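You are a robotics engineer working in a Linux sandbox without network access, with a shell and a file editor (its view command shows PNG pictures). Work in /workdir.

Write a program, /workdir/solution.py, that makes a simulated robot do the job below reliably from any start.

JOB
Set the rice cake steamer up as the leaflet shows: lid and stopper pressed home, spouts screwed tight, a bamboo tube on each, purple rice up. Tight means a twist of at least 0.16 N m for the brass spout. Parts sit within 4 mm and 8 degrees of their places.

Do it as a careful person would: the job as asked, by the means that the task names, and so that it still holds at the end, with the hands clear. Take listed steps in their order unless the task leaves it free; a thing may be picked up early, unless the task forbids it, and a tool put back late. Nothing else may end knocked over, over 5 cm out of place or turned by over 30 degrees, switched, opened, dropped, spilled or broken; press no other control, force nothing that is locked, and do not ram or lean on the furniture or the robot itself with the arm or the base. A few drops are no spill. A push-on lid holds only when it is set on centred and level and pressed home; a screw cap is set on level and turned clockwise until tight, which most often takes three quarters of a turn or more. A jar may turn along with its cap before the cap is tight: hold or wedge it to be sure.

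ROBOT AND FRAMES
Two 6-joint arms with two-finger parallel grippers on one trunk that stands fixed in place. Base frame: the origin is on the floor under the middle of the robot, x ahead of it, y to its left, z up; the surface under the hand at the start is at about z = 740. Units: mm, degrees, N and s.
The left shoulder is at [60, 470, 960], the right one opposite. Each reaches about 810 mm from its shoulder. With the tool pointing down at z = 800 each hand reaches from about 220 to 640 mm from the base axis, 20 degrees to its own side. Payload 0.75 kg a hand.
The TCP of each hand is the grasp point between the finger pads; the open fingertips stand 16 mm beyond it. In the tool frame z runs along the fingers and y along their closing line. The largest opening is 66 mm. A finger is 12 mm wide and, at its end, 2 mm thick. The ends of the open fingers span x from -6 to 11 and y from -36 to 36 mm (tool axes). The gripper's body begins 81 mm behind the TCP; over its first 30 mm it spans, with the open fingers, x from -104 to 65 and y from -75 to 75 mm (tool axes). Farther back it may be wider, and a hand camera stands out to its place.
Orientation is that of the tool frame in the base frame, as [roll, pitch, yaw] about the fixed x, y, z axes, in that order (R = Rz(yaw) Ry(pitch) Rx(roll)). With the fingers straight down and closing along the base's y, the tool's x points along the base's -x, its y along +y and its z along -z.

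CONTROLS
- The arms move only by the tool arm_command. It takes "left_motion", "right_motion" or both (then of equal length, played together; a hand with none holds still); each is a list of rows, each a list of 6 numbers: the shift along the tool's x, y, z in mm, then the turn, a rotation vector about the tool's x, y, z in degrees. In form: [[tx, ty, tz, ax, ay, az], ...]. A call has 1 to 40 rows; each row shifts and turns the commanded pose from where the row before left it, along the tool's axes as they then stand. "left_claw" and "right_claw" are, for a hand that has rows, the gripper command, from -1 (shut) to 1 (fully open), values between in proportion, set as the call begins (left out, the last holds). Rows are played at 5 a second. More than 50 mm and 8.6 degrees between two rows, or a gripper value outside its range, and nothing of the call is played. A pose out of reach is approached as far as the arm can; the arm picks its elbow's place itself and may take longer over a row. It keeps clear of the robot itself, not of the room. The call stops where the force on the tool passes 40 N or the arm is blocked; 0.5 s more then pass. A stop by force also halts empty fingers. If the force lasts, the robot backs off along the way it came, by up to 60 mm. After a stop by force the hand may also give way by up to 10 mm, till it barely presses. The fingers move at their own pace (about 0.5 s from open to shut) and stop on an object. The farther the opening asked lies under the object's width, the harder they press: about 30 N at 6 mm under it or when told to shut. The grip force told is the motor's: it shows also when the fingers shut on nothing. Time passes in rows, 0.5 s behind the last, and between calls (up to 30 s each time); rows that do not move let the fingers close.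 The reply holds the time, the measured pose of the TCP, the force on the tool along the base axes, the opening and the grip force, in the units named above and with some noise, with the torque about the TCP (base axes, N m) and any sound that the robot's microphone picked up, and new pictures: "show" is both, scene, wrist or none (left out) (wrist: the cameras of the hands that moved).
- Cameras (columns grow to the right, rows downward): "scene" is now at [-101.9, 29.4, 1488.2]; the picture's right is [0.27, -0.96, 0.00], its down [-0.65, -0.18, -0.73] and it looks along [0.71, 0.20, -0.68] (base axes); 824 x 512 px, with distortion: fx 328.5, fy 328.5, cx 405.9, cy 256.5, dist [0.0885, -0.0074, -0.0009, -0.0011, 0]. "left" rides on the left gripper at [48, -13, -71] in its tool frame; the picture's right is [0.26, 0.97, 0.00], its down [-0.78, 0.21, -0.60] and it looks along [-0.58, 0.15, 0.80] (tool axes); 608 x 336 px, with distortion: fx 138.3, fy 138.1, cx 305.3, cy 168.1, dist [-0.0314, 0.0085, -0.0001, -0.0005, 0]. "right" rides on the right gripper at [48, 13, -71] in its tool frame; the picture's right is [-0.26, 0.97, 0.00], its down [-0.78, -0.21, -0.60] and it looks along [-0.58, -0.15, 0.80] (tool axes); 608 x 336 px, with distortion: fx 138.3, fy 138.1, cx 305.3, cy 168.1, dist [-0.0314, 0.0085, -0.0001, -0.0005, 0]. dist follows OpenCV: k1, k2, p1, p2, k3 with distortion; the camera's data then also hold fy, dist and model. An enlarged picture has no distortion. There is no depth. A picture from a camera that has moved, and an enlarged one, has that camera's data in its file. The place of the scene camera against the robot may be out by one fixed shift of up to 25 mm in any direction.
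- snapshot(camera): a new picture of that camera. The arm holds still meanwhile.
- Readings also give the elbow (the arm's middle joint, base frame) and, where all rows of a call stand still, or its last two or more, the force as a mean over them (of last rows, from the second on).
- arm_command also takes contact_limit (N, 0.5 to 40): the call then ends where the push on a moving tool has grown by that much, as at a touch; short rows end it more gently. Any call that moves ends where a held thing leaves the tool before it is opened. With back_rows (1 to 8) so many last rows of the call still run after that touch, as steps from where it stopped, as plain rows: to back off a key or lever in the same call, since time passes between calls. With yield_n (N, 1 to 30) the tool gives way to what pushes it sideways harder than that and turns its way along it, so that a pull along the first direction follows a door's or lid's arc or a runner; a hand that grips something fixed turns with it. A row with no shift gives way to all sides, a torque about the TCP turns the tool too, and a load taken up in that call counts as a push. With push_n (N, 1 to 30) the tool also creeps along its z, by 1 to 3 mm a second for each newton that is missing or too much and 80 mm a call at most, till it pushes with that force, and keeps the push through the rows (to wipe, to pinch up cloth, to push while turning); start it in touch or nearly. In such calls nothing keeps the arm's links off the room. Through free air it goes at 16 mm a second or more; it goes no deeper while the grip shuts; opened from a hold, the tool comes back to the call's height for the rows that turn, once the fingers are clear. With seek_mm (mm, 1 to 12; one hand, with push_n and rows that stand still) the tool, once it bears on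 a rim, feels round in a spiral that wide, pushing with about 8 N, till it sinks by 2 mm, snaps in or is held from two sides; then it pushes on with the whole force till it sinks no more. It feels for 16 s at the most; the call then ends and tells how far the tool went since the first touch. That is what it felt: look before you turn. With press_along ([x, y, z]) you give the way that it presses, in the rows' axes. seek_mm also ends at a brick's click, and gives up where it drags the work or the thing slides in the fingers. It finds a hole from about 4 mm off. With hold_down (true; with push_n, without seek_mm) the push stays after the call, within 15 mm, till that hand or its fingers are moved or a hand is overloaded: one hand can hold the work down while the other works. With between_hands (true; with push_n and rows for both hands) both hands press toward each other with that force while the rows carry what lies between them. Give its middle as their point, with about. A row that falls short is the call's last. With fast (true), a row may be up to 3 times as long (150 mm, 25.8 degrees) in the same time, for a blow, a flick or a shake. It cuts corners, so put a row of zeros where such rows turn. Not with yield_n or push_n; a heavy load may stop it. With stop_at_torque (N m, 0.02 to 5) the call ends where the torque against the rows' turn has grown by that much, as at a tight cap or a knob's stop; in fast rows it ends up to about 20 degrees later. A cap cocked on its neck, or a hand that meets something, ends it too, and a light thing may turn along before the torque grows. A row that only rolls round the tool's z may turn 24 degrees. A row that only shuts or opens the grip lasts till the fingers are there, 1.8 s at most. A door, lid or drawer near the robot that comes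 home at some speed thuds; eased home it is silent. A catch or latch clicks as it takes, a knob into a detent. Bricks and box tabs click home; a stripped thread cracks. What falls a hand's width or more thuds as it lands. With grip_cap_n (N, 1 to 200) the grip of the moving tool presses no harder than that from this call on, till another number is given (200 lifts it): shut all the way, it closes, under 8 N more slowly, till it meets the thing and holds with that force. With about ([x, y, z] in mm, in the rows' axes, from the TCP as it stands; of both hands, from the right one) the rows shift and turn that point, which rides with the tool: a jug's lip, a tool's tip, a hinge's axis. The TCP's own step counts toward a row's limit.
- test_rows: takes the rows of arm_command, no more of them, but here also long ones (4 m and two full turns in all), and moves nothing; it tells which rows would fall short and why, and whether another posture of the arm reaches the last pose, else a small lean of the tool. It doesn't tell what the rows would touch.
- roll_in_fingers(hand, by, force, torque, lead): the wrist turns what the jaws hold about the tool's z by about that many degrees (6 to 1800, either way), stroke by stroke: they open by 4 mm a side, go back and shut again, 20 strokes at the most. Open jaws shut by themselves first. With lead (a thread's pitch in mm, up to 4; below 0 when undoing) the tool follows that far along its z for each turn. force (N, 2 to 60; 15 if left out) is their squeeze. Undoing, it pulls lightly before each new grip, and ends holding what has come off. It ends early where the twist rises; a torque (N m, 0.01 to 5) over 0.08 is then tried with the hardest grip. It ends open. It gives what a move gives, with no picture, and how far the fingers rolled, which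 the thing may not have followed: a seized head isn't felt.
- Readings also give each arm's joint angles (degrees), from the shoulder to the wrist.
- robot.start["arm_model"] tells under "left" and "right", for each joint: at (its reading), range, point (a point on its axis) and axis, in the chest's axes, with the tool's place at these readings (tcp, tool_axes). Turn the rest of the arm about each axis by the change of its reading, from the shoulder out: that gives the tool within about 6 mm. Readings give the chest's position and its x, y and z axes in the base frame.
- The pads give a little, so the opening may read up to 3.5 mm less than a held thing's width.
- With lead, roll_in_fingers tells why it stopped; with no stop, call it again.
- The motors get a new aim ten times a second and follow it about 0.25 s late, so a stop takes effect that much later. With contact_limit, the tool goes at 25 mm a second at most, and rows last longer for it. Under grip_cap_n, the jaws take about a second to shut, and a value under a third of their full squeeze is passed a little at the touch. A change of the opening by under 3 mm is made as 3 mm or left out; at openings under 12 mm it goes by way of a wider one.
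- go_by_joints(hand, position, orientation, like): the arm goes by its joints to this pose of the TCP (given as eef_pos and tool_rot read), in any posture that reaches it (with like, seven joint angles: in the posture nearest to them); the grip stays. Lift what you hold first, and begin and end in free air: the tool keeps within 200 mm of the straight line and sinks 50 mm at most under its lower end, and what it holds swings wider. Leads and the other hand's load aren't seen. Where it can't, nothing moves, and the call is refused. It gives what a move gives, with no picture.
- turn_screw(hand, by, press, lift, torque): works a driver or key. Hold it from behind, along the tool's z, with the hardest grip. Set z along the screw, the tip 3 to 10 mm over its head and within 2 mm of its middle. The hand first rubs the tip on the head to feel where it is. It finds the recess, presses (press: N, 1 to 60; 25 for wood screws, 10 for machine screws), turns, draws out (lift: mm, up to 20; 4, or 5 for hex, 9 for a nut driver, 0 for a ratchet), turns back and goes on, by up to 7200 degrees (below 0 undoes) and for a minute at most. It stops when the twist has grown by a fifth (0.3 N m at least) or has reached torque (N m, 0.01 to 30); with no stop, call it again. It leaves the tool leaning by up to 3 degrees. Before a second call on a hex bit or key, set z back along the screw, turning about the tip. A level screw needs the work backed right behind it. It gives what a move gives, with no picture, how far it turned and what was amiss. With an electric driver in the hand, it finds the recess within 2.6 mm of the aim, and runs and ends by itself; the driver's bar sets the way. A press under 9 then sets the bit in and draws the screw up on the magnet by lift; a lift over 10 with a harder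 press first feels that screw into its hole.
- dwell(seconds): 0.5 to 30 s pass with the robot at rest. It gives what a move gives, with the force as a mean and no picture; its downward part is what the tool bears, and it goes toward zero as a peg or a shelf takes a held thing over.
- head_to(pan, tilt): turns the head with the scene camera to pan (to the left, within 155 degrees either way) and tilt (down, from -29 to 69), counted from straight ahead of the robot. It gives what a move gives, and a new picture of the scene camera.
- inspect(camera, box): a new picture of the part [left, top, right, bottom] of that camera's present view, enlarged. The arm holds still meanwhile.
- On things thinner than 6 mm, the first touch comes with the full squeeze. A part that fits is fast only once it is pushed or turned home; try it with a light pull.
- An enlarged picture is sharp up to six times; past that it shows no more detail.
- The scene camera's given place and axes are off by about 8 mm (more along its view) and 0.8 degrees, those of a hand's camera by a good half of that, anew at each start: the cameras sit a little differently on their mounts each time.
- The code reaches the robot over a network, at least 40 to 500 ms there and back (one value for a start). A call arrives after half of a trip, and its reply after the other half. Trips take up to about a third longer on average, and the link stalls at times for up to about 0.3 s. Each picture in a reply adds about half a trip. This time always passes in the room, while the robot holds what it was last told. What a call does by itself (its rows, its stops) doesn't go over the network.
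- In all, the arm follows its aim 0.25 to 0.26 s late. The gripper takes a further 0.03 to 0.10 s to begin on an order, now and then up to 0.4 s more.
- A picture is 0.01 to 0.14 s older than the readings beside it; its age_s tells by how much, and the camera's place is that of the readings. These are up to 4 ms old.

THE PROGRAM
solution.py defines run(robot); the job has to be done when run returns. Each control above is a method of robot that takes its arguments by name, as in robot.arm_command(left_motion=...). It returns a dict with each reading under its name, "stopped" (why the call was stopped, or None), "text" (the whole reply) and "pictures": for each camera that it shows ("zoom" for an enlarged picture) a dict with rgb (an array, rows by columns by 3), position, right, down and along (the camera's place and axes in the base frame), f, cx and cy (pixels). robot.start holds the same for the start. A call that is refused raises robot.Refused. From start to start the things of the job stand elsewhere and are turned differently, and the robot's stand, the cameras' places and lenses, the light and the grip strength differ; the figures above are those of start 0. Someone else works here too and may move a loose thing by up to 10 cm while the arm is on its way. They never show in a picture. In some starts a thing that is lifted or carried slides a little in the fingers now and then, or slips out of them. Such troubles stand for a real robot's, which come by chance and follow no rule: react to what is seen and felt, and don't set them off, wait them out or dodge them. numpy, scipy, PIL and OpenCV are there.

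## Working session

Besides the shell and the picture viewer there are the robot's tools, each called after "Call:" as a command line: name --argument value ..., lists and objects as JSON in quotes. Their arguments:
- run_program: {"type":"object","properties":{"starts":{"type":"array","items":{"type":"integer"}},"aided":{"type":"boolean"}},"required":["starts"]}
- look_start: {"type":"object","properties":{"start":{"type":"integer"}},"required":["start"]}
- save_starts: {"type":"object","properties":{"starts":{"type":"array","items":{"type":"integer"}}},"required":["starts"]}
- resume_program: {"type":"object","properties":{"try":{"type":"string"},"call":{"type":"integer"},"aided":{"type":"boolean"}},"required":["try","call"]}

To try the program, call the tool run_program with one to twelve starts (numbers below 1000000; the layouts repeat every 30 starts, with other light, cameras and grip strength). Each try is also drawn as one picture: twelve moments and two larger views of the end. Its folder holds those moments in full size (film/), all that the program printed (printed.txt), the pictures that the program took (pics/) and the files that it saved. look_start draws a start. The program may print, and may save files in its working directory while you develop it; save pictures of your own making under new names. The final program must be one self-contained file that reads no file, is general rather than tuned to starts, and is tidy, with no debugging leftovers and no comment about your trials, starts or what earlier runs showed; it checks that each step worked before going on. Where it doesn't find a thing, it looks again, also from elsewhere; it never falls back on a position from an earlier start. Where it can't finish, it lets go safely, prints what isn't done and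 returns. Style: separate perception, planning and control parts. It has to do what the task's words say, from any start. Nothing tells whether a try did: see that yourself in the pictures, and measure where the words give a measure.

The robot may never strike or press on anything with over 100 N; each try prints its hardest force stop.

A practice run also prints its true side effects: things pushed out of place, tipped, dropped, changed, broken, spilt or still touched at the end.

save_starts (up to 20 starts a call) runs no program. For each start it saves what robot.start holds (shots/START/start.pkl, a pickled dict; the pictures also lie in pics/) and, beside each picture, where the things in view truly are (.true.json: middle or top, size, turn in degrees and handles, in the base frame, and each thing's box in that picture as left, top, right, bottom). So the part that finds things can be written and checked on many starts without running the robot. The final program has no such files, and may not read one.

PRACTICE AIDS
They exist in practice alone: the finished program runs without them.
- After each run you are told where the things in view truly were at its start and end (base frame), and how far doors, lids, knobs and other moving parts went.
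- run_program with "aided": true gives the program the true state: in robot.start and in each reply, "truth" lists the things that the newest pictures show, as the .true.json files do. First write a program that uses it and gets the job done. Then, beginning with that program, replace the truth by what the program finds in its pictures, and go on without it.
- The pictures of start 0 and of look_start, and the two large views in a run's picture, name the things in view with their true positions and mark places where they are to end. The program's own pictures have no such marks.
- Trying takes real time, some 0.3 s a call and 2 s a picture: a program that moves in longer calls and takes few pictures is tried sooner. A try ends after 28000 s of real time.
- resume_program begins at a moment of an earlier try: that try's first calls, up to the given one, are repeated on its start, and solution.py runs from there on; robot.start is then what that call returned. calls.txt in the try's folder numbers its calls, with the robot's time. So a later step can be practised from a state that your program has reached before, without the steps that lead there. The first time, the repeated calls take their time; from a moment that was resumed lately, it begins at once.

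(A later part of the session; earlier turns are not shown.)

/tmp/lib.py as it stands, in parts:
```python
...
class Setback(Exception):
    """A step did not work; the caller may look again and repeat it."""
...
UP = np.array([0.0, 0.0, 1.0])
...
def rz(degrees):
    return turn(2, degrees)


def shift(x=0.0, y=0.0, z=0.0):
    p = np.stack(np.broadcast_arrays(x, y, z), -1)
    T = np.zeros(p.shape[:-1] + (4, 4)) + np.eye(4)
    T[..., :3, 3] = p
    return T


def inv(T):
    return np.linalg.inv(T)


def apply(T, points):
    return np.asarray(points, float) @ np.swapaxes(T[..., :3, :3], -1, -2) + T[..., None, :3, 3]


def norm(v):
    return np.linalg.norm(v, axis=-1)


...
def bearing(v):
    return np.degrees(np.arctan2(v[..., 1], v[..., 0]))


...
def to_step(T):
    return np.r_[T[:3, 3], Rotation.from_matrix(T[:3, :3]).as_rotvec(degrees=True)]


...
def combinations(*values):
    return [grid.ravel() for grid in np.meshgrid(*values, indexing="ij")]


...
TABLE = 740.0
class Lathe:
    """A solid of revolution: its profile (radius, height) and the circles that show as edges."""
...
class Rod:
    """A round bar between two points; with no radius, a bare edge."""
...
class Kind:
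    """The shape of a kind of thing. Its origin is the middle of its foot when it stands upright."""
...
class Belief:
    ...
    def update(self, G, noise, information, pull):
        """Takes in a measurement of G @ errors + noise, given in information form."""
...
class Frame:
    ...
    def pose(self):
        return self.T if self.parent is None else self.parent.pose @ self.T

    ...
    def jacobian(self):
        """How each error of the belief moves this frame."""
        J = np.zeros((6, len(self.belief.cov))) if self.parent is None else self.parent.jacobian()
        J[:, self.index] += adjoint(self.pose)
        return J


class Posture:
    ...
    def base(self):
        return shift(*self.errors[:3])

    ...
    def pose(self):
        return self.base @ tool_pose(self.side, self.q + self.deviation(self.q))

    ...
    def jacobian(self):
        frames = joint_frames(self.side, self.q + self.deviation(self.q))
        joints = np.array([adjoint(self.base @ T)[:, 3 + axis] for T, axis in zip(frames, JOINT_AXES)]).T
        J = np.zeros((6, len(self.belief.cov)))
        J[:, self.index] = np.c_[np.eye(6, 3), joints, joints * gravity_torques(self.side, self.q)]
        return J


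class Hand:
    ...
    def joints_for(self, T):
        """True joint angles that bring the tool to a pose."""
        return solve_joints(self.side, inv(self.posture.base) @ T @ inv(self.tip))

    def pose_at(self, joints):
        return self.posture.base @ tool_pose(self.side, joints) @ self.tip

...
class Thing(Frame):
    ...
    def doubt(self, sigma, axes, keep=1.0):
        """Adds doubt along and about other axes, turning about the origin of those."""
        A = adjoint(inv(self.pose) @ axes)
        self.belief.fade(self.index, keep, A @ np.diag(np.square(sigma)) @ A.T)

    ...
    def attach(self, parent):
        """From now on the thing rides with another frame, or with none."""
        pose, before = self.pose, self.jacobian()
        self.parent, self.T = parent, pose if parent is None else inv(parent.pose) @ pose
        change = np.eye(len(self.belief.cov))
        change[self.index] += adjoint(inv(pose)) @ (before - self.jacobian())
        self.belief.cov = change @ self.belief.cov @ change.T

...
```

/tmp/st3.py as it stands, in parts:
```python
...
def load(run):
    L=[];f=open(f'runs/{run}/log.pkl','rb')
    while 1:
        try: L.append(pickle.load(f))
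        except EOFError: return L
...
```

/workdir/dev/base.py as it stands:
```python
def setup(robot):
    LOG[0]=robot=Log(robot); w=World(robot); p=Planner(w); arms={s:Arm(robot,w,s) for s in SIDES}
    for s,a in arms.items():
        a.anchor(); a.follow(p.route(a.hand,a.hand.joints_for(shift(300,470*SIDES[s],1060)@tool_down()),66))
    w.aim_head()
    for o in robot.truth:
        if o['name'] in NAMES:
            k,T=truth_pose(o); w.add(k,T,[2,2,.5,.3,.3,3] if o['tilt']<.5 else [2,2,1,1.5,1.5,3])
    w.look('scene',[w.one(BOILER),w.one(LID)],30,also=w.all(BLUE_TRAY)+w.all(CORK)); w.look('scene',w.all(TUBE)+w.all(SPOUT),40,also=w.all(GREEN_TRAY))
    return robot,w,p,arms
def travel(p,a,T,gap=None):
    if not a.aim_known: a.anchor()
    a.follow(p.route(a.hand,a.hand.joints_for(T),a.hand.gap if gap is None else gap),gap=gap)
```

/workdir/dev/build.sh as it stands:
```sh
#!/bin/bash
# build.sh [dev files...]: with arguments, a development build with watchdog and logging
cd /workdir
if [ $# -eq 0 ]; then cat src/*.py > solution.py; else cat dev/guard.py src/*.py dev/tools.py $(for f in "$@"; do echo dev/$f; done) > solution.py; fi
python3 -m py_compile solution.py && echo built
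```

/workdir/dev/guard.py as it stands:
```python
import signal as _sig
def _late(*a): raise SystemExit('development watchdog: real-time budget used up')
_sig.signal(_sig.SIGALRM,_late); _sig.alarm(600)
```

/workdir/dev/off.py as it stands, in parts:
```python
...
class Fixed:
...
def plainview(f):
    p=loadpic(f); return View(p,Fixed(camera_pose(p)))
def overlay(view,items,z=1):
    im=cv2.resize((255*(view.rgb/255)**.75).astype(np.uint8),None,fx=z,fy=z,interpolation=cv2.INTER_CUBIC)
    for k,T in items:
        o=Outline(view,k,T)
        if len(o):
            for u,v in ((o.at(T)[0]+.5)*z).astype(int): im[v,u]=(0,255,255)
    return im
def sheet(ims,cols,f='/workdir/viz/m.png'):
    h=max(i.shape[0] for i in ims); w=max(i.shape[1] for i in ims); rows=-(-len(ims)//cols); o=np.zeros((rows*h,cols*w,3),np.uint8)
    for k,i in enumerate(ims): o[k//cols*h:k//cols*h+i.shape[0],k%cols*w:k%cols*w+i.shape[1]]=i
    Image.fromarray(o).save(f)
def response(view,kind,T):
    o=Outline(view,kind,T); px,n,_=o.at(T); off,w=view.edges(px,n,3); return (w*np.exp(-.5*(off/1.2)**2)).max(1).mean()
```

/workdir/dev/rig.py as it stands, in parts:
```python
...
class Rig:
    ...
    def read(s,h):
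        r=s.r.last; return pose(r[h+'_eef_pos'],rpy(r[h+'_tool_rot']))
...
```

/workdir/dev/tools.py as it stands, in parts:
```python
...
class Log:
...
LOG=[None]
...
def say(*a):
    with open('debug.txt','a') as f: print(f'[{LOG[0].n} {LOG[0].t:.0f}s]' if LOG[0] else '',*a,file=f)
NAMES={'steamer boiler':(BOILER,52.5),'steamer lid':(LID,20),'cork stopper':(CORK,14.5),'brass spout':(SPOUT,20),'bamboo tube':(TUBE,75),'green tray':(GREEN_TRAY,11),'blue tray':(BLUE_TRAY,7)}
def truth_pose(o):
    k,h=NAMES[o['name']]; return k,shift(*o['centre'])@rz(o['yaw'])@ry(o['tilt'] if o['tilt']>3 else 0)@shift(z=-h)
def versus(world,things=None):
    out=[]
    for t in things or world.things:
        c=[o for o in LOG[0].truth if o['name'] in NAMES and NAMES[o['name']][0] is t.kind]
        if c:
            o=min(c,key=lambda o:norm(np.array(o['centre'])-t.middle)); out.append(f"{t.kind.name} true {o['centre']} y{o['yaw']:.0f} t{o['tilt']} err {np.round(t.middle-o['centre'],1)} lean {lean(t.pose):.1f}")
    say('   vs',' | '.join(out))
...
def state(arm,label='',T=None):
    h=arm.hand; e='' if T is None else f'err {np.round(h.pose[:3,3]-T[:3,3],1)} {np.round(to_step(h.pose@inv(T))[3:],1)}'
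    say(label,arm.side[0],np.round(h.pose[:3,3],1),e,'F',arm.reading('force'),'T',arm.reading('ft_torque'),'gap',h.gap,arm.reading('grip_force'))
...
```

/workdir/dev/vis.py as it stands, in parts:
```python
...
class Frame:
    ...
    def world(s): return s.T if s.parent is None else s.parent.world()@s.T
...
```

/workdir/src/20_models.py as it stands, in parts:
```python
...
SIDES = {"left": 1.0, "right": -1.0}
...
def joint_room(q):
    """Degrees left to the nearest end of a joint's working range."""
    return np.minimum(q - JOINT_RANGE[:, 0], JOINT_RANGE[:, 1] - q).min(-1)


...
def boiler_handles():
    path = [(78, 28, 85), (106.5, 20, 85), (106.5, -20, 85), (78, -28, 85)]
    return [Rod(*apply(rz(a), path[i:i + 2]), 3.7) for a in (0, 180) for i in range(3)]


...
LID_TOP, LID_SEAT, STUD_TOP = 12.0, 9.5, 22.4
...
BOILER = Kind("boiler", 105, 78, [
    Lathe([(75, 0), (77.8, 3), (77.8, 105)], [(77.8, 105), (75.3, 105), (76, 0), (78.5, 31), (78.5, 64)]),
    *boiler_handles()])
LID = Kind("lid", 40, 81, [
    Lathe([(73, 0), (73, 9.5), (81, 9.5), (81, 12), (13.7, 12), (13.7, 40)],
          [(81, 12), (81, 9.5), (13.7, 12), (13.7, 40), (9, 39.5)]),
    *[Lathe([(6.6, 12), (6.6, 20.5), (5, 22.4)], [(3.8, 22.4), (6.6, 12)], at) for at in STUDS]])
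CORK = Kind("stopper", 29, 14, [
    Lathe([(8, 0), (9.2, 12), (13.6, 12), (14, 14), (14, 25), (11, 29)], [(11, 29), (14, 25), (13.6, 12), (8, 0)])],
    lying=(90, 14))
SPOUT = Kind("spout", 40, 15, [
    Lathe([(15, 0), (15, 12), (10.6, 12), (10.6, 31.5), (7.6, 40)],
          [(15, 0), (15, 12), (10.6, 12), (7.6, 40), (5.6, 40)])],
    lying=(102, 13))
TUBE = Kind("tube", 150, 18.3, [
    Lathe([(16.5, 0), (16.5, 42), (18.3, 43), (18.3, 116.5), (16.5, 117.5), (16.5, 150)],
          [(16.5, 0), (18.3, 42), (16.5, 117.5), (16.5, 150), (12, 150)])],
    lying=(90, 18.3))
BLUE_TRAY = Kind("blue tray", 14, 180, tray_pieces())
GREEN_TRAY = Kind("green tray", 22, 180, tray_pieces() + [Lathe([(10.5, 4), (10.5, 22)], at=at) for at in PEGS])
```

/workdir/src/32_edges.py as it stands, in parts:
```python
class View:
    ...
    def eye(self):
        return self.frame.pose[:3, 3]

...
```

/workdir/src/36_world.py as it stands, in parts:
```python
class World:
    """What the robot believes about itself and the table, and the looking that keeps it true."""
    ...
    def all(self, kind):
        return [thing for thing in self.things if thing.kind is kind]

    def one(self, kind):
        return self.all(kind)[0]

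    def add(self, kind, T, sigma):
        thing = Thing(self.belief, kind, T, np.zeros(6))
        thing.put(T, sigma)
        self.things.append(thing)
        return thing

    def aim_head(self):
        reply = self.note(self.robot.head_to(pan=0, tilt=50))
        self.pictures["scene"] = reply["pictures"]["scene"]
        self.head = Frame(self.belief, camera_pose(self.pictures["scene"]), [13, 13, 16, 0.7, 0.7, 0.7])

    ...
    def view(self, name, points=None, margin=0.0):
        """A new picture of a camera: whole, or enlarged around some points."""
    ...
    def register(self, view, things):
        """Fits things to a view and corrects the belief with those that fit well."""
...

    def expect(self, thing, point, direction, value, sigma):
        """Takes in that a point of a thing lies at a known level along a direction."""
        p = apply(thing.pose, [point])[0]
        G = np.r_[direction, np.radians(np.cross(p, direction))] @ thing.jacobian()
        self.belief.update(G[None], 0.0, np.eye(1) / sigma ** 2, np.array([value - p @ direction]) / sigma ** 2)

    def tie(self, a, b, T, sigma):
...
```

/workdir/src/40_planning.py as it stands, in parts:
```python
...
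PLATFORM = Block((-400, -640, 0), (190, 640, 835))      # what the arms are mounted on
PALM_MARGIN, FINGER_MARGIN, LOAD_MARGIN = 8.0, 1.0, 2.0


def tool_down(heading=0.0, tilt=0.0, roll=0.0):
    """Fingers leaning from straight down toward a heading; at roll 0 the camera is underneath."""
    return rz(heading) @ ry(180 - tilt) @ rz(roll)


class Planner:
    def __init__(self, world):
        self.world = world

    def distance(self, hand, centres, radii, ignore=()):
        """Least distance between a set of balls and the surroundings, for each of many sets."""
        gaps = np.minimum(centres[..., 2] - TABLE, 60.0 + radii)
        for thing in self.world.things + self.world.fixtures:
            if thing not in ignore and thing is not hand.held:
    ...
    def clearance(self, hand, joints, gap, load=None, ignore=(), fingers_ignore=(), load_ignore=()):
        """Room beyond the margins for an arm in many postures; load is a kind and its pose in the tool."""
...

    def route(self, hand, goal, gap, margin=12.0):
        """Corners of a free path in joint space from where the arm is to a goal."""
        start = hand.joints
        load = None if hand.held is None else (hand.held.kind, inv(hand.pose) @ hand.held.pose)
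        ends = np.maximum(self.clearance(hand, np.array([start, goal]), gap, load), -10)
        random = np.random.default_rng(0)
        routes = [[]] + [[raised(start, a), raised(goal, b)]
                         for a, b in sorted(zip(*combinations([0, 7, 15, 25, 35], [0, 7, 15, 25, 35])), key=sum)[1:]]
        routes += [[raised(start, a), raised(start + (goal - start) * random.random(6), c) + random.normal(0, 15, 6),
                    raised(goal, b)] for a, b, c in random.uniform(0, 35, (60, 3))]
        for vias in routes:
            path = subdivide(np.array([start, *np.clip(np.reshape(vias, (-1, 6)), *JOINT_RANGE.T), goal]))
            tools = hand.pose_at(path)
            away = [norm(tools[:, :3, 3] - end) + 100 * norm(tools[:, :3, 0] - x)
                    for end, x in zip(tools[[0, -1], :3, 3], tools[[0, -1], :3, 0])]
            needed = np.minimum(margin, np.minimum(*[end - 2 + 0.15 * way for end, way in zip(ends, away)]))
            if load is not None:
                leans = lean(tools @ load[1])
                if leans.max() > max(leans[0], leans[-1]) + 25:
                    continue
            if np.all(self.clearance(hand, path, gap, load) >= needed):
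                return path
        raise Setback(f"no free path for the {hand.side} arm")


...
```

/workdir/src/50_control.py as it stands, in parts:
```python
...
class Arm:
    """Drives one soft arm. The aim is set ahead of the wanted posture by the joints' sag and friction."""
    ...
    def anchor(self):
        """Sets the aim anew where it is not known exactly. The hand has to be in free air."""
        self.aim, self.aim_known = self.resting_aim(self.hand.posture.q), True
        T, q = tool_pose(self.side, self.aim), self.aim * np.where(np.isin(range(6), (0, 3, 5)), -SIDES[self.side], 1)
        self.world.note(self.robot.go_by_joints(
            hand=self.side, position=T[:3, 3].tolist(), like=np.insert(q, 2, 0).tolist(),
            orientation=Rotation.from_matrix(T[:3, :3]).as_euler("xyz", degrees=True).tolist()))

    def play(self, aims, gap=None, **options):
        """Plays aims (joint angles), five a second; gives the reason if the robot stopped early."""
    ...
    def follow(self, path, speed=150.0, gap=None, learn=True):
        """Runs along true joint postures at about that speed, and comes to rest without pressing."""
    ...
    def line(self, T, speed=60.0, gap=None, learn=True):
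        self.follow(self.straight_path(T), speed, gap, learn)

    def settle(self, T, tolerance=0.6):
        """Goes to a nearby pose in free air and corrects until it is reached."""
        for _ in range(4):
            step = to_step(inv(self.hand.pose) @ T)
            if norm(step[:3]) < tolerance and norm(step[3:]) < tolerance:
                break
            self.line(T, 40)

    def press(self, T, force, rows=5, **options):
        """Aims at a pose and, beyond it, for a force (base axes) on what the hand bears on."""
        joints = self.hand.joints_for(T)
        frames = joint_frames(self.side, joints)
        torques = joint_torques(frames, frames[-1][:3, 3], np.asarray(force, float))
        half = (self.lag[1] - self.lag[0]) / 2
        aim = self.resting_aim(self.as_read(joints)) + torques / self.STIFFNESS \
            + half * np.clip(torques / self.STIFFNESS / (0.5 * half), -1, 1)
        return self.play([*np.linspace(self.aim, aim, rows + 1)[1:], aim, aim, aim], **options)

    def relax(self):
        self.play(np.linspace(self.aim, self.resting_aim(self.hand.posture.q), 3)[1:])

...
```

```bash
cd /workdir; cat > /tmp/b3.py <<'E'
exec(open('/workdir/dev/off.py').read())
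V=[]
for T,views in pickle.load(open('/tmp/cal2.pkl','rb')):
    for c,f,C,got,n,st in views:
        if n>(150 if c!='scene' else 500):
            v=plainview(f); v.frame=Fixed(C); V.append((v,T,c))
print(len(V))
def mk(d):
    path=[(d['x0'],d['y0'],d['z']),(d['x1'],d['y1'],d['z']),(d['x1'],-d['y1'],d['z']),(d['x0'],-d['y0'],d['z'])]
    return Kind('b',105,78,[Lathe([(d['rb']-2,0),(d['r'],3),(d['r'],d['h'])],[(d['r'],d['h']),(d['ri'],d['h']),(d['rb'],d['zb']),(d['rr'],d['z1']),(d['rr'],d['z2'])])]+[Rod(*apply(rz(a),path[i:i+2]),d['t']) for a in (0,180) for i in range(3)])
d=dict(z=85,x1=100,y1=18,x0=76,y0=26,t=3.7,r=78.5,h=105,ri=76,rb=77,zb=0,rr=79.2,z1=31,z2=64)
def sc(d): k=mk(d); return np.mean([response(v,k,T)*(3 if c=='scene' else 1) for v,T,c in V])
for it in range(3):
    for k in d:
        if k=='x0': continue
        st=np.array([-3,-1.2,-.4,0,.4,1.2,3] if k in('z','x1','y1','y0') else [-.8,-.3,0,.3,.8])*(1 if it<2 else .5); d[k]=round(float(d[k]+st[np.argmax([sc({**d,k:d[k]+s}) for s in st])]),2)
    print(d,sc(d),flush=True)
print([(c[0],round(response(v,mk(d),T),2)) for v,T,c in V])
sheet([overlay(v,[(mk(d),T)]) for v,T,c in V if c=='scene'][:4],2)
E
time timeout 500 python3 /tmp/b3.py
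```

```text
35
{'z': 85.4, 'x1': 103.0, 'y1': 18.0, 'x0': 76, 'y0': 24.8, 't': 2.9, 'r': 78.5, 'h': 105.8, 'ri': 76.0, 'rb': 76.7, 'zb': -0.3, 'rr': 80.0, 'z1': 30.2, 'z2': 64.3} 0.6555367508550759
{'z': 86.6, 'x1': 104.2, 'y1': 18.4, 'x0': 76, 'y0': 25.2, 't': 3.2, 'r': 78.2, 'h': 106.6, 'ri': 76.0, 'rb': 76.4, 'zb': -0.3, 'rr': 79.7, 'z1': 29.4, 'z2': 63.5} 0.6748430529707662
{'z': 86.8, 'x1': 104.2, 'y1': 18.4, 'x0': 76, 'y0': 25.4, 't': 3.2, 'r': 78.2, 'h': 106.45, 'ri': 76.0, 'rb': 76.4, 'zb': -0.3, 'rr': 79.55, 'z1': 29.25, 'z2': 63.35} 0.6771407540129766
[('s', np.float64(0.56)), ('l', np.float64(0.65)), ('l', np.float64(0.54)), ('l', np.float64(0.59)), ('l', np.float64(0.54)), ('l', np.float64(0.58)), ('l', np.float64(0.63)), ('l', np.float64(0.66)), ('l', np.float64(0.62)), ('l', np.float64(0.6)), ('r', np.float64(0.58)), ('r', np.float64(0.57)), ('r', np.float64(0.53)), ('s', np.float64(0.38)), ('l', np.float64(0.51)), ('l', np.float64(0.49)), ('l', np.float64(0.34)), ('l', np.float64(0.66)), ('s', np.float64(0.61)), ('l', np.float64(0.34)), ('l', np.float64(0.46)), ('l', np.float64(0.54)), ('l', np.float64(0.61)), ('l', np.float64(0.57)), ('l', np.float64(0.6)), ('l', np.float64(0.65)), ('r', np.float64(0.72)), ('r', np.float64(0.65)), ('r', np.float64(0.67)), ('s', np.float64(0.44)), ('l', np.float64(0.61)), ('l', np.float64(0.57)), ('l', np.float64(0.5)), ('l', np.float64(0.54)), ('l', np.float64(0.64))]
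real	0m35.755s
user	0m35.169s
sys	0m0.733s
```

View /workdir/viz/m.png

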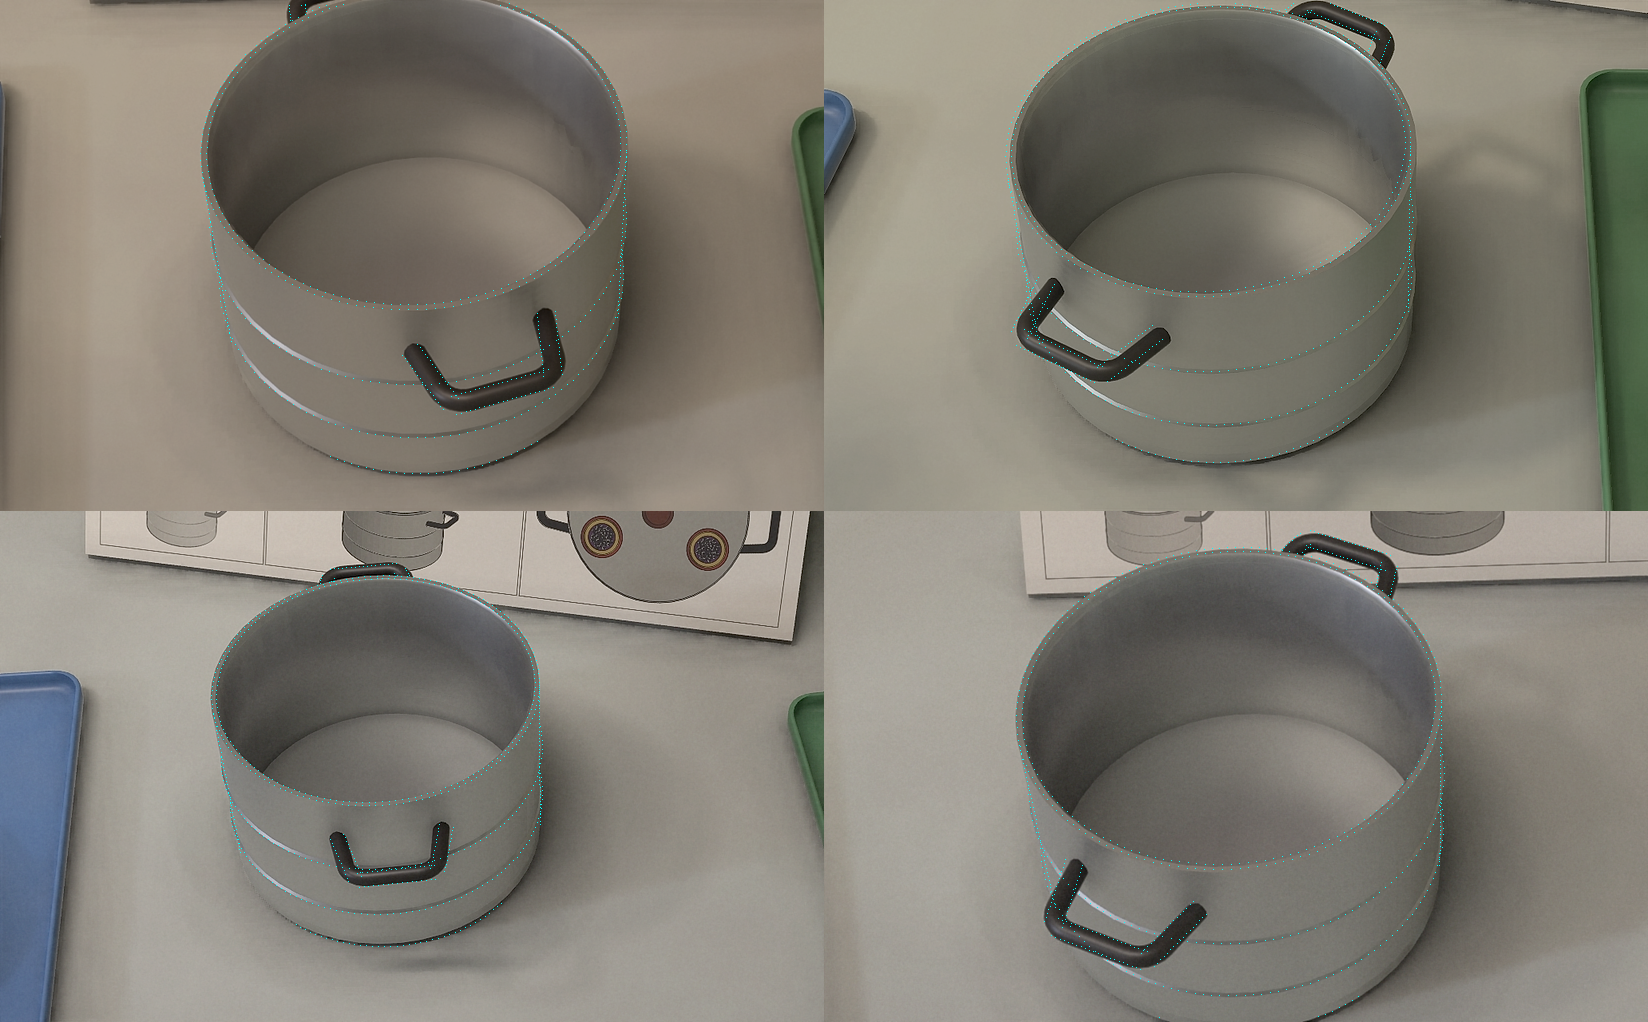

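```bash
cd /workdir/src; python3 - <<'E'
import re
def sub(f,a,b):
    s=open(f).read(); assert a in s,(f,a); open(f,'w').write(s.replace(a,b))
sub('20_models.py','path = [(78, 28, 85), (106.5, 20, 85), (106.5, -20, 85), (78, -28, 85)]','path = [(76, 25.5, 86), (105, 18.5, 86), (105, -18.5, 86), (76, -25.5, 86)]')
sub('20_models.py','path[i:i + 2]), 3.7)','path[i:i + 2]), 4.0)')
sub('20_models.py','Lathe([(75, 0), (77.8, 3), (77.8, 105)], [(77.8, 105), (75.3, 105), (76, 0), (78.5, 31), (78.5, 64)]),','Lathe([(75, 0), (78.3, 3), (78.3, 105.5)], [(78.3, 105.5), (75.8, 105.5), (76.4, 0), (79.2, 30), (79.2, 63.5)]),')
sub('36_world.py','''    def expect(self, thing, point, direction, value, sigma):
        """Takes in that a point of a thing lies at a known level along a direction."""
        p = apply(thing.pose, [point])[0]
        G = np.r_[direction, np.radians(np.cross(p, direction))] @ thing.jacobian()
        self.belief.update(G[None], 0.0, np.eye(1) / sigma ** 2, np.array([value - p @ direction]) / sigma ** 2)
''','''    def expect(self, thing, height, axis, value, sigma, frame=None):
        """Takes in a coordinate, in some frame, of the point at a height on a thing's axis."""
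        axes, J = (np.eye(4), 0.0) if frame is None else (frame.pose, frame.jacobian())
        point, direction = apply(thing.pose, [height * UP])[0], axes[:3, axis]
        G = np.r_[direction, np.radians(np.cross(point, direction))] @ (thing.jacobian() - J)
        error = value - (point - axes[:3, 3]) @ direction
        self.belief.update(G[None], 0.0, np.eye(1) / sigma ** 2, np.array([error]) / sigma ** 2)
''')
sub('50_control.py','''            if norm(step[:3]) < tolerance and norm(step[3:]) < tolerance:
                break
            self.line(T, 40)
''','''            if norm(step[:3]) < tolerance and norm(step[3:]) < tolerance:
                break
            self.line(T, 40)

    def trim(self, point, wanted, tolerance=0.4):
        """Brings a point of the tool frame over a place by the wrist, whose joints hardly stick."""
        for _ in range(5):
            now = apply(self.hand.pose, [point])[0]
            if norm((wanted - now)[:2]) < tolerance:
                break
            J = np.array([apply(self.hand.pose_at(self.hand.joints + step), [point])[0] - now
                          for step in np.eye(6)[3:]]).T[:2]
            step = np.linalg.solve(J.T @ J + 0.15 * np.eye(3), J.T @ (wanted - now)[:2])
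            self.play([self.aim + np.r_[0, 0, 0, np.clip(0.85 * step, -1, 1)]])
''')
sub('50_control.py','def settle(self, T, tolerance=0.6)','def settle(self, T, tolerance=1.5)')
sub('40_planning.py','''    def route(self''','''    def cost(self, hand, tools, gap, load=None, **ignoring):
        """Cost of each of many short sequences of tool poses; infinite where one cannot be done."""
        joints = hand.joints_for(tools)
        room = joint_room(joints).min(1)
        reachable = (room > 0) & (np.abs(np.diff(joints, axis=1)).max((1, 2), initial=0) < 35)
        costs = np.full(len(tools), np.inf)
        if reachable.any():
            joints, room = joints[reachable], room[reachable]
            free = self.clearance(hand, joints, gap, load, **ignoring).min(1)
            costs[reachable] = np.where(free > 0, 0, np.inf) + 3 * np.exp(-np.maximum(free, 0) / 4) \\
                + 2 * np.exp(-room / 8) + np.abs(joints[:, 0, [3, 5]]).sum(1) / 200
        return costs

    def picking_costs(self, hand, thing, grasps, gap):
        tools = thing.pose @ grasps
        lifted = [shift(z=z) @ tools for z in (LIFT / 2, LIFT)]
        return self.cost(hand, np.stack([tools @ shift(z=-HOVER), tools @ shift(z=-HOVER / 2), tools, *lifted], 1), gap)

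    def placing_costs(self, hand, kind, grasp, targets, gap, ignore=()):
        tools = targets @ grasp
        ways = [shift(z=LIFT) @ tools, shift(z=LIFT / 2) @ tools, tools,
                tools @ shift(z=-HOVER / 2), tools @ shift(z=-HOVER)]
        return self.cost(hand, np.stack(ways, 1), gap, ignore=ignore)

    def best_grasp(self, hand, thing, styles, targets):
        """The cheapest grasp with which a thing can be taken and then put at one of the targets."""
        best, lowest = None, np.inf
        for style in styles:
            if style.cost >= lowest:
                continue
            grasps = style.grasps(thing)
            costs = style.cost + self.picking_costs(hand, thing, grasps, style.opening)
            if costs.min(initial=np.inf) < lowest:
                grasp = grasps[costs.argmin()]
                total = costs.min() + self.placing_costs(hand, thing.kind, grasp, targets, style.opening, [thing]).min()
                if total < lowest:
                    best, lowest = (style, grasp), total
        return best

    def route(self''')
sub('40_planning.py','''class Planner:''','''class Grip:
    """A way to hold a round thing: the height on its axis, its width there, the fingers' angle to the axis
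    (0: from its top), the hand's roll, and how far beyond the tool point the axis crosses the pads."""

    def __init__(self, height, width, pitch=0.0, roll=0.0, depth=0.0, spare=14.0, cost=0.0):
        self.height, self.width, self.opening, self.cost = height, width, width + spare, cost
        self.tool = shift(z=height) @ tool_down(0, pitch, roll) @ shift(x=-2.0 if pitch else 0.0, z=-depth)

    def grasps(self, thing):
        """Tool poses in the thing's frame, all round its axis; on a lying thing, from above only."""
        if thing.upright:
            return rz(np.arange(0, 360, 10)) @ self.tool
        return rz(bearing(-thing.pose[2, :3]) + np.array([0, 10, -10, 20, -20, 30, -30])) @ self.tool


class Planner:''')
sub('40_planning.py','''PALM_MARGIN, FINGER_MARGIN, LOAD_MARGIN = 8.0, 1.0, 2.0
''','''PALM_MARGIN, FINGER_MARGIN, LOAD_MARGIN = 8.0, 1.0, 2.0
HOVER, LIFT = 50.0, 40.0        # how far the hand stands back from a grasp, and how high a thing is lifted
''')
E
cat > 55_skills.py <<'E'

class Worker:
    """One arm's skills: going somewhere, taking a thing, and setting it down."""

    def __init__(self, robot, world, planner, side):
        self.world, self.planner, self.side = world, planner, side
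        self.arm, self.hand, self.grip = Arm(robot, world, side), world.hands[side], None

    def travel(self, T, gap=None):
        if not self.arm.aim_known:
            self.arm.anchor()
        widest = self.hand.gap if gap is None else max(gap, self.hand.gap)
        self.arm.follow(self.planner.route(self.hand, self.hand.joints_for(T), widest), gap=gap)

    def park(self):
        self.travel(shift(290, 450 * SIDES[self.side], 1060) @ tool_down())

    def look(self, things, margin=15.0):
        return self.world.look(self.side, things, margin)

    def in_hand(self):
        """The held thing's pose in the tool frame."""
        return inv(self.hand.pose) @ self.hand.held.pose

    def pick(self, thing, grip, grasp, force=200.0):
        self.travel(thing.pose @ grasp @ shift(z=-HOVER), grip.opening)
        for back in (HOVER, HOVER / 2):
            self.arm.settle(thing.pose @ grasp @ shift(z=-back), 3.0)
            if not self.look([thing], 25):
                raise Setback(f"the {thing.kind.name} is not where it was")
        self.arm.line(thing.pose @ grasp)
        self.arm.settle(thing.pose @ grasp)
        gap = self.arm.grip(0, force)
        if abs(gap + 1 - grip.width) > 4:
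            raise Setback(f"the fingers closed to {gap:.0f} mm on the {thing.kind.name}")
        self.hand.held, self.grip = thing, grip
        thing.attach(self.hand.tool)
        thing.doubt([1, 4, 1, 4, 2, 4], self.hand.pose)
        for along, sigma in ((0, 0.3), (20, 0.5)):
            self.world.expect(thing, grip.height + along, 1, 0.0, sigma, self.hand.tool)

    def lift(self, height=LIFT):
        self.arm.line(shift(z=height) @ self.hand.pose, learn=False)
        self.check_hold()

    def check_hold(self):
        thing = self.hand.held
        thing.doubt([2, 0.2, 2, 0.5, 4, 0.5], self.hand.pose)
        if self.hand.gap < self.grip.width - 5 or not self.look([thing], 10):
            raise Setback(f"the {thing.kind.name} is not in the fingers")

    def release(self, sigma=(1.5, 1.5, 1, 1, 1, 3)):
        thing, self.hand.held = self.hand.held, None
        thing.attach(None)
        thing.doubt(sigma, shift(*thing.middle))
        self.arm.grip(self.grip.opening)
        self.arm.line(self.hand.pose @ shift(z=-HOVER), learn=False)

E
cd ..; python3 - <<'E'
s=open('/workdir/dev/base.py').read()
s='''def setup(robot):
    LOG[0]=robot=Log(robot); w=World(robot); p=Planner(w); L,R=[Worker(robot,w,p,s) for s in SIDES]
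    for a in (L,R): a.park()
    w.aim_head()
    for o in robot.truth:
        if o['name'] in NAMES and o['tilt']<50:
            k,T=truth_pose(o); w.add(k,T,[2,2,.5,.3,.3,3] if o['tilt']<.5 else [2,2,1,1.5,1.5,3])
    w.look('scene',[w.one(BOILER),w.one(LID)],30,also=w.all(BLUE_TRAY)+w.all(CORK)); w.look('scene',w.all(TUBE)+w.all(SPOUT),40,also=w.all(GREEN_TRAY))
    for a in (L,R): a.look([a.hand.fingers],10)
    return robot,w,p,L,R
def calib(w,a,things,spots):
    for T in spots:
        a.travel(T); w.register(w.view(a.side),things)
def truth(w,things,cam='scene'):
    w.robot.snapshot(camera=cam); versus(w,things)
'''
open('/workdir/dev/base.py','w').write(s)
E
cat > dev/t3.py <<'E'
def put_lid(w,p,L,force=20):
    lid,bo=w.one(LID),w.one(BOILER); h=L.hand
    calib(w,L,[lid,bo,w.one(BLUE_TRAY),w.one(CORK)],[shift(*lid.middle+[0,-20,190])@tool_down(-80),shift(*bo.middle+[-70,90,190])@tool_down(-45),shift(*bo.middle+[-20,70,170])@tool_down(-130)])
    targets=lambda: bo.pose@shift(z=105.5-LID_SEAT)@rz(np.arange(0,360,60))
    grip,grasp=p.best_grasp(h,lid,[Grip(31,27.4)],targets())
    L.pick(lid,grip,grasp); say('in hand',to_step(inv(grasp)),to_step(L.in_hand()@grasp)); L.lift(); say('in hand',to_step(L.in_hand()@grasp)); truth(w,[lid])
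    i=p.placing_costs(h,LID,inv(L.in_hand()),targets(),grip.opening).argmin(); goal=lambda z=0: shift(z=z)@targets()[i]@inv(L.in_hand())
    L.travel(goal(LIFT)); L.check_hold(); w.look('scene',[bo,lid]); versus(w,[lid,bo])
    L.arm.line(goal(13)); L.arm.trim(L.in_hand()[:3,3],bo.middle); state(L.arm,'trimmed',goal(13)); w.look('scene',[bo,lid]); versus(w,[lid,bo])
    L.arm.line(goal(2),20,learn=False); truth(w,[lid,bo])
    for F in (4,8,12,16,20,25,30):
        L.arm.press(goal(0),[0,0,-F]); truth(w,[lid,bo])
    L.arm.relax(); L.release(); L.look([lid]); truth(w,[lid,bo])
def run(robot):
    robot,w,p,L,R=setup(robot); put_lid(w,p,L); L.park(); w.look('scene',[w.one(BOILER),w.one(LID)]); versus(w)
E
dev/build.sh base.py t3.py
```

```text
built
```

Call:
run_program --starts '[11]' --aided true

```text
start 11: the program ran to its end; ended at 86 s after 56 calls; force stops 1, the hardest at 41 N; side effects: none; picture: runs/012_start11/film.png
truly, at the start (base frame, mm): steamer boiler middle [366.0, 52.0, 792.0], turned 154.0 degrees; bamboo tube middle [450.0, -168.0, 819.0], turned 84.0 degrees; bamboo tube middle [405.0, -246.0, 819.0], turned -111.0 degrees; bamboo tube middle [525.0, -341.0, 815.0], turned -179.0 degrees; steamer lid middle [341.0, 362.0, 764.0], turned -11.0 degrees; cork stopper middle [489.0, 365.0, 758.0], turned -171.0 degrees; brass spout middle [325.0, -155.0, 764.0], turned 84.0 degrees; brass spout middle [315.0, -279.0, 757.0], turned -96.0 degrees; brass spout middle [362.0, -319.0, 757.0], turned 66.0 degrees; green tray middle [383.0, -232.0, 751.0], turned -96.0 degrees; blue tray middle [381.0, 354.0, 747.0], turned -86.0 degrees; leaflet middle [701.0, -48.0, 873.0], turned -102.0 degrees
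truly, at the end (base frame, mm): steamer boiler middle [457.0, 59.0, 793.0], turned 153.0 degrees; bamboo tube middle [450.0, -168.0, 819.0], turned 84.0 degrees; bamboo tube middle [405.0, -246.0, 819.0], turned -111.0 degrees; bamboo tube middle [525.0, -341.0, 815.0], turned -179.0 degrees; steamer lid middle [302.0, 40.0, 795.0], turned -43.0 degrees; cork stopper middle [489.0, 365.0, 758.0], turned -171.0 degrees; brass spout middle [325.0, -155.0, 764.0], turned 84.0 degrees; brass spout middle [315.0, -279.0, 757.0], turned -96.0 degrees; brass spout middle [362.0, -319.0, 757.0], turned 66.0 degrees; blue tray middle [381.0, 354.0, 747.0], turned -86.0 degrees; green tray middle [383.0, -232.0, 751.0], turned -96.0 degrees
```

```bash
cd /workdir; cat runs/012_start11/debug.txt | cut -c1-250; ls runs/012_start11
```

```text
[2 5s]  follow l [ 289.3  450.7 1060.3] err [-0.7  0.7  0.3] [-0.1 -0.2 -0.1] F [-0.7 -0.2 -0.4] T [-0.02 -0.02  0.03] gap 66.0 0.2
[4 10s]  follow r [ 289.6 -449.9 1060.2] err [-0.4  0.1  0.2] [ 0.  -0.1  0. ] F [0.  0.6 0.9] T [ 0.02  0.04 -0.02] gap 66.0 0.0
[6 11s]    match boiler:0.68/634 d[-14.2  -1.7   3.1   0.6   0.    0.8] lid:0.71/365 d[16.9 -1.  -4.3 -0.5 -0.2  0. ] blue tray:0.85/148 d[ 2.4 19.  -9.3  0.5 -1.2 -0.1] stopper:0.69/62 d[-20.3   4.6  -7.2   0.8   0.7  -0.1]
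[7 11s]    match tube:0.80/196 d[-1.6 -1.3 -1.2  0.  -0.4  0. ] tube:0.75/196 d[ 1.7  1.5 -1.2 -0.1  0.2  0.1] tube:0.76/181 d[-2.1  2.9 -2.6 -0.2 -0.1  0. ] spout:0.79/107 d[-3.  -3.1 -3.6 -0.2 -0.3  0. ] green tray:0.80/117 d[ 1.7 -0.6 -1.2 -0.1 -0
[8 11s]    match fingers:0.94/120 d[ 6.4 -0.6  0.8  0.2  0.1  0. ]
[9 11s]    match fingers:0.96/118 d[-1.5 -2.1 -0.3 -0.7  0.1 -0.2]
[10 18s]  follow l [339.8 342.7 951.6] err [-1.  -0.1 -2.5] [ 0.3  0.2 -0.1] F [-0.9 -0.1 -1.2] T [-0.03 -0.08  0.  ] gap 66.0 0.1
[11 18s]    match lid:0.72/157 d[ 4.  12.4 -1.8  2.1 -0.3 -1.6] boiler:0.54/158 d[  5.9  -9.9 -12.7  -2.4   0.1  -2.6] blue tray:0.93/45 d[-9.9  8.2 -3.8  1.1  1.9 -1.6] stopper:0.71/34 d[-9.8 -5.4 -2.4 -2.   2.4 -1.6]
[12 24s]  follow l [295.2 142.7 983.3] err [-0.2  0.8  1.1] [ 0.2 -0.  -0.1] F [ 0.2 -0.2 -0.3] T [0.   0.03 0.02] gap 66.0 0.1
[13 24s]    match lid:0.75/135 d[-1.2  1.4  4.5  1.  -0.   0.2] boiler:0.52/138 d[-0.5 -2.3 -1.1 -1.2 -0.3  0.2] blue tray:0.81/31 d[-3.5  0.9  2.5  0.3  0.5  0. ] stopper:0.72/32 d[-5.2 -5.3 -0.5 -2.1  3.6  0.2]
[14 29s]  follow l [345.5 121.2 963. ] err [ 0.1 -0.7  0.7] [-0.1 -0.3 -0.1] F [ 1.1 -1.3  0.1] T [ 0.07  0.   -0.05] gap 66.0 0.1
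[15 29s]    match boiler:0.52/176 d[-1.4 -1.1 -0.6 -0.7 -0.2 -0.3]
[16 34s]  follow l [341.  363.4 825.5] err [0.5 0.5 0.3] [ 0.1 -0.3  0.1] F [-0.3  0.8 -0.1] T [0.05 0.05 0.  ] gap 40.9 0.0
[17 34s]    match lid:0.78/240 d[ 1.9 -2.3  0.4  0.4 -0.7 -0.3]
[18 38s]  follow l [340.3 363.2 799.6] err [-0.2  0.6 -0.7] [0.2 0.4 0. ] F [-1.2 -0.8 -0.8] T [-0.05 -0.06 -0.02] gap 40.9 0.0
[19 38s]    match lid:0.75/227 d[-0.2 -0.3 -0.1  0.1 -0.1 -0. ]
[20 40s]  follow l [340.2 362.9 775.3] err [-0.3  0.3  0.1] [-0.   0.1  0.2] F [-0.3 -0.2 -0.8] T [-0.02 -0.1  -0.02] gap 40.9 0.0
[21 42s] in hand [   0.      0.     31.    -15.69 -179.32    0.  ] [-0.25 -0.    0.18 -0.   -0.04  0.08]
[22 44s]  follow l [338.3 363.3 812.5] err [-1.9  0.5 -2.9] [ 0.2  0.4 -0.1] F [ 0.7  0.1 -3.3] T [-0.03 -0.01 -0.02] gap 27.1 27.3
[23 44s]    match lid:0.67/161 d[-0.5  0.   0.   0.  -0.1  0.1]
[23 44s] in hand [ 0.23 -0.04  0.18 -0.02 -0.12 -0.01]
[24 44s]    vs lid true [338.0, 363.0, 801.0] y-11 t0 err [0.4 1.1 0.2] lean 0.4
[25 50s]  follow l [365.8  51.2 906.8] err [-0.1 -0.1 -0.2] [-0.2  0.2 -0.1] F [-1.5  2.9 -2.9] T [-0.07 -0.04 -0.01] gap 27.1 27.0
[26 50s]    match lid:0.70/160 d[-0.1 -0.1  0.2 -0.2  0.1  0. ]
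[27 50s]    match boiler:0.07/462 d[1.3 1.7 2.6 0.1 0.1 0.1] lid:0.59/275 d[ 1.3 -0.8 -0.8  0.1 -0.   0.2]
[27 50s]    vs lid true [368.0, 52.0, 893.0] y-26 t1 err [-1.6 -1.   2.4] lean 0.4 | boiler true [457.0, 59.0, 793.0] y153 t0 err [-91.5  -7.2  -0.8] lean 0.2
[28 54s]  follow l [365.3  51.7 879. ] err [-0.6  0.1 -0.8] [0.  0.2 0.2] F [ 0.2 -2.6 -0.3] T [ 0.01  0.04 -0.06] gap 27.1 27.3
[31 56s] trimmed l [365.5  51.7 879. ] err [-0.4  0.2 -0.8] [0.1 0.1 0. ] F [-1.3  2.  -3.2] T [-0.01  0.01  0.  ] gap 27.1 27.4
[32 56s]    match boiler:0.06/339 d[-0.8 -0.3 -0.6  0.2 -0.2 -0. ] lid:0.57/279 d[-0.   0.8  0.3  0.   0.1 -0.2]
[32 56s]    vs lid true [368.0, 54.0, 866.0] y-26 t0 err [-2.3 -1.6  2.1] lean 0.5 | boiler true [457.0, 59.0, 793.0] y153 t0 err [-91.4  -7.1  -0.8] lean 0.3
[33 59s]  follow l [366.6  50.7 877.5] err [ 0.6 -1.   8.8] [-0.3 -0.5  0.1] F [-3.   3.9  8.2] T [ 0.14 -0.13  0.04] gap 27.0 26.7
[34 59s]    vs lid true [367.0, 53.0, 864.0] y-22 t4 err [-0.6 -2.3  2.5] lean 0.3 | boiler true [457.0, 59.0, 793.0] y153 t0 err [-91.4  -7.1  -0.8] lean 0.3
[35 61s]  press [ 0  0 -4] l [366.5  50.7 877.2] err [ 0.5 -0.9 10.5] [-0.6 -0.7 -0.1] F [ 0.  -0.9 19. ] T [ 0.54 -0.12  0.07] gap 27.1 26.8
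[36 61s]    vs lid true [367.0, 53.0, 864.0] y-21 t5 err [-0.6 -2.4  2.2] lean 0.6 | boiler true [457.0, 59.0, 793.0] y153 t0 err [-91.4  -7.1  -0.8] lean 0.3
[37 64s]  press [ 0  0 -8] l [366.5  50.7 877.2] err [ 0.5 -0.9 10.5] [-0.6 -0.7 -0.1] F [-0.9  1.5 23.4] T [ 0.47 -0.1   0.08] gap 27.1 27.1
[38 64s]    vs lid true [367.0, 53.0, 864.0] y-21 t5 err [-0.6 -2.4  2.2] lean 0.7 | boiler true [457.0, 59.0, 793.0] y153 t0 err [-91.4  -7.1  -0.8] lean 0.3
[39 66s]  press [  0   0 -12] l [366.5  50.7 877.1] err [ 0.5 -0.9 10.4] [-0.6 -0.7 -0.1] F [-0.2 -0.8 24.4] T [ 0.35 -0.22  0.04] gap 27.1 27.3
[40 66s]    vs lid true [367.0, 53.0, 864.0] y-21 t5 err [-0.6 -2.4  2.1] lean 0.7 | boiler true [457.0, 59.0, 793.0] y153 t0 err [-91.4  -7.1  -0.8] lean 0.3
[41 68s]  press [  0   0 -16] l [366.5  50.8 877.1] err [ 0.5 -0.8 10.4] [-0.6 -0.7 -0.2] F [ 0.2 -1.5 28.5] T [ 0.42 -0.27  0.03] gap 27.1 27.3
[42 68s]    vs lid true [367.0, 53.0, 864.0] y-21 t5 err [-0.6 -2.3  2.1] lean 0.7 | boiler true [457.0, 59.0, 793.0] y153 t0 err [-91.4  -7.1  -0.8] lean 0.3
[43 71s]  press [  0   0 -20] l [366.5  50.8 877. ] err [ 0.5 -0.8 10.3] [-0.7 -0.7 -0.2] F [ 1.7 -3.  34.5] T [ 0.54 -0.29  0.01] gap 27.1 27.0
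[44 71s]    vs lid true [367.0, 53.0, 864.0] y-21 t5 err [-0.6 -2.3  2. ] lean 0.7 | boiler true [457.0, 59.0, 793.0] y153 t0 err [-91.4  -7.1  -0.8] lean 0.3
[45 73s]  press [  0   0 -25] l [366.4  50.9 877. ] err [ 0.4 -0.7 10.3] [-0.7 -0.7 -0.3] F [ 2.3 -4.5 36.7] T [ 0.37 -0.38  0.03] gap 27.1 27.2
[46 73s]    vs lid true [367.0, 53.0, 864.0] y-21 t5 err [-0.7 -2.2  2. ] lean 0.7 | boiler true [457.0, 59.0, 793.0] y153 t0 err [-91.4  -7.1  -0.8] lean 0.3
[47 74s]    reply: stops so far: 1, the hardest at 41 N | stopped in row 4 (left hand): the force on the tool passed its limit at 41 N (the readings are from after the stop); the commanded pose is now the measured one
[47 74s]  press [  0   0 -30] l [366.1  50.8 877.1] err [ 0.1 -0.8 10.4] [-0.6 -0.9 -0.3] F [-1.   0.9  4.7] T [ 0.04 -0.05  0.05] gap 27.1 26.9
[48 74s]    vs lid true [367.0, 53.0, 864.0] y-22 t5 err [-1.  -2.3  2. ] lean 0.8 | boiler true [457.0, 59.0, 793.0] y153 t0 err [-91.4  -7.1  -0.8] lean 0.3
[49 75s]    reply: stops so far: 1, the hardest at 41 N
[50 77s]    reply: stops so far: 1, the hardest at 41 N
[51 79s]    reply: stops so far: 1, the hardest at 41 N
[51 79s]  follow l [363.8  50.5 919.8] err [-0.5  0.2 -7.7] [ 0.5  0.7 -0.4] F [ 1.3 -3.6 -0.3] T [0.08 0.04 0.01] gap 41.1 0.2
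[52 79s]    match lid:0.12/254 d[ 3.7 -2.1 -0.8  0.2  0.2 -1.9]
[53 79s]    vs lid true [302.0, 40.0, 795.0] y-43 t33 err [64.1 10.7 71.1] lean 0.8 | boiler true [457.0, 59.0, 793.0] y153 t0 err [-91.4  -7.1  -0.8] lean 0.3
[54 81s]    reply: stops so far: 1, the hardest at 41 N
[55 86s]    reply: stops so far: 1, the hardest at 41 N
[55 86s]  follow l [ 290.1  449.4 1059.8] err [ 0.2 -0.5 -0.1] [ 0.1 -0.  -0. ] F [ 0.6 -1.2  1. ] T [0.04 0.1  0.01] gap 41.1 0.0
[56 86s]    match boiler:0.07/369 d[ 0.5  0.2  0.6  0.1 -0.3 -0.1] lid:0.06/442 d[-0.  -0.4  1.1 -0.4 -0.4  0.4]
[56 86s]    vs boiler true [457.0, 59.0, 793.0] y153 t0 err [-91.4  -7.1  -0.8] lean 0.3 | tube true [450.0, -168.0, 819.0] y84 t0 err [ 0.5 -0.8  0. ] lean 0.1 | tube true [405.0, -246.0, 819.0] y-111 t0 err [ 0.4 -0.9  0. ] lean 0.0 | tube true [52
calls.txt
debug.txt
film
film.png
log.pkl
m0006.png
m0007.png
m0008.png
m0009.png
m0011.png
m0013.png
m0015.png
m0017.png
m0019.png
m0023.png
m0026.png
m0027.png
m0032.png
m0052.png
m0056.png
pics
printed.txt
solution.py
```

```bash
cd /workdir; cat > dev/t4.py <<'E'
def run(robot):
    LOG[0]=robot=Log(robot); w=World(robot); p=Planner(w); L,R=[Worker(robot,w,p,s) for s in SIDES]
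    for a in (L,R): a.park()
    w.aim_head()
    for y in (330,0,-330):
        w.view('scene',np.array(combinations([210,760],[y-220,y+220],[TABLE])).T)
    w.view('scene')
E
dev/build.sh base.py t4.py
```

```text
built
```

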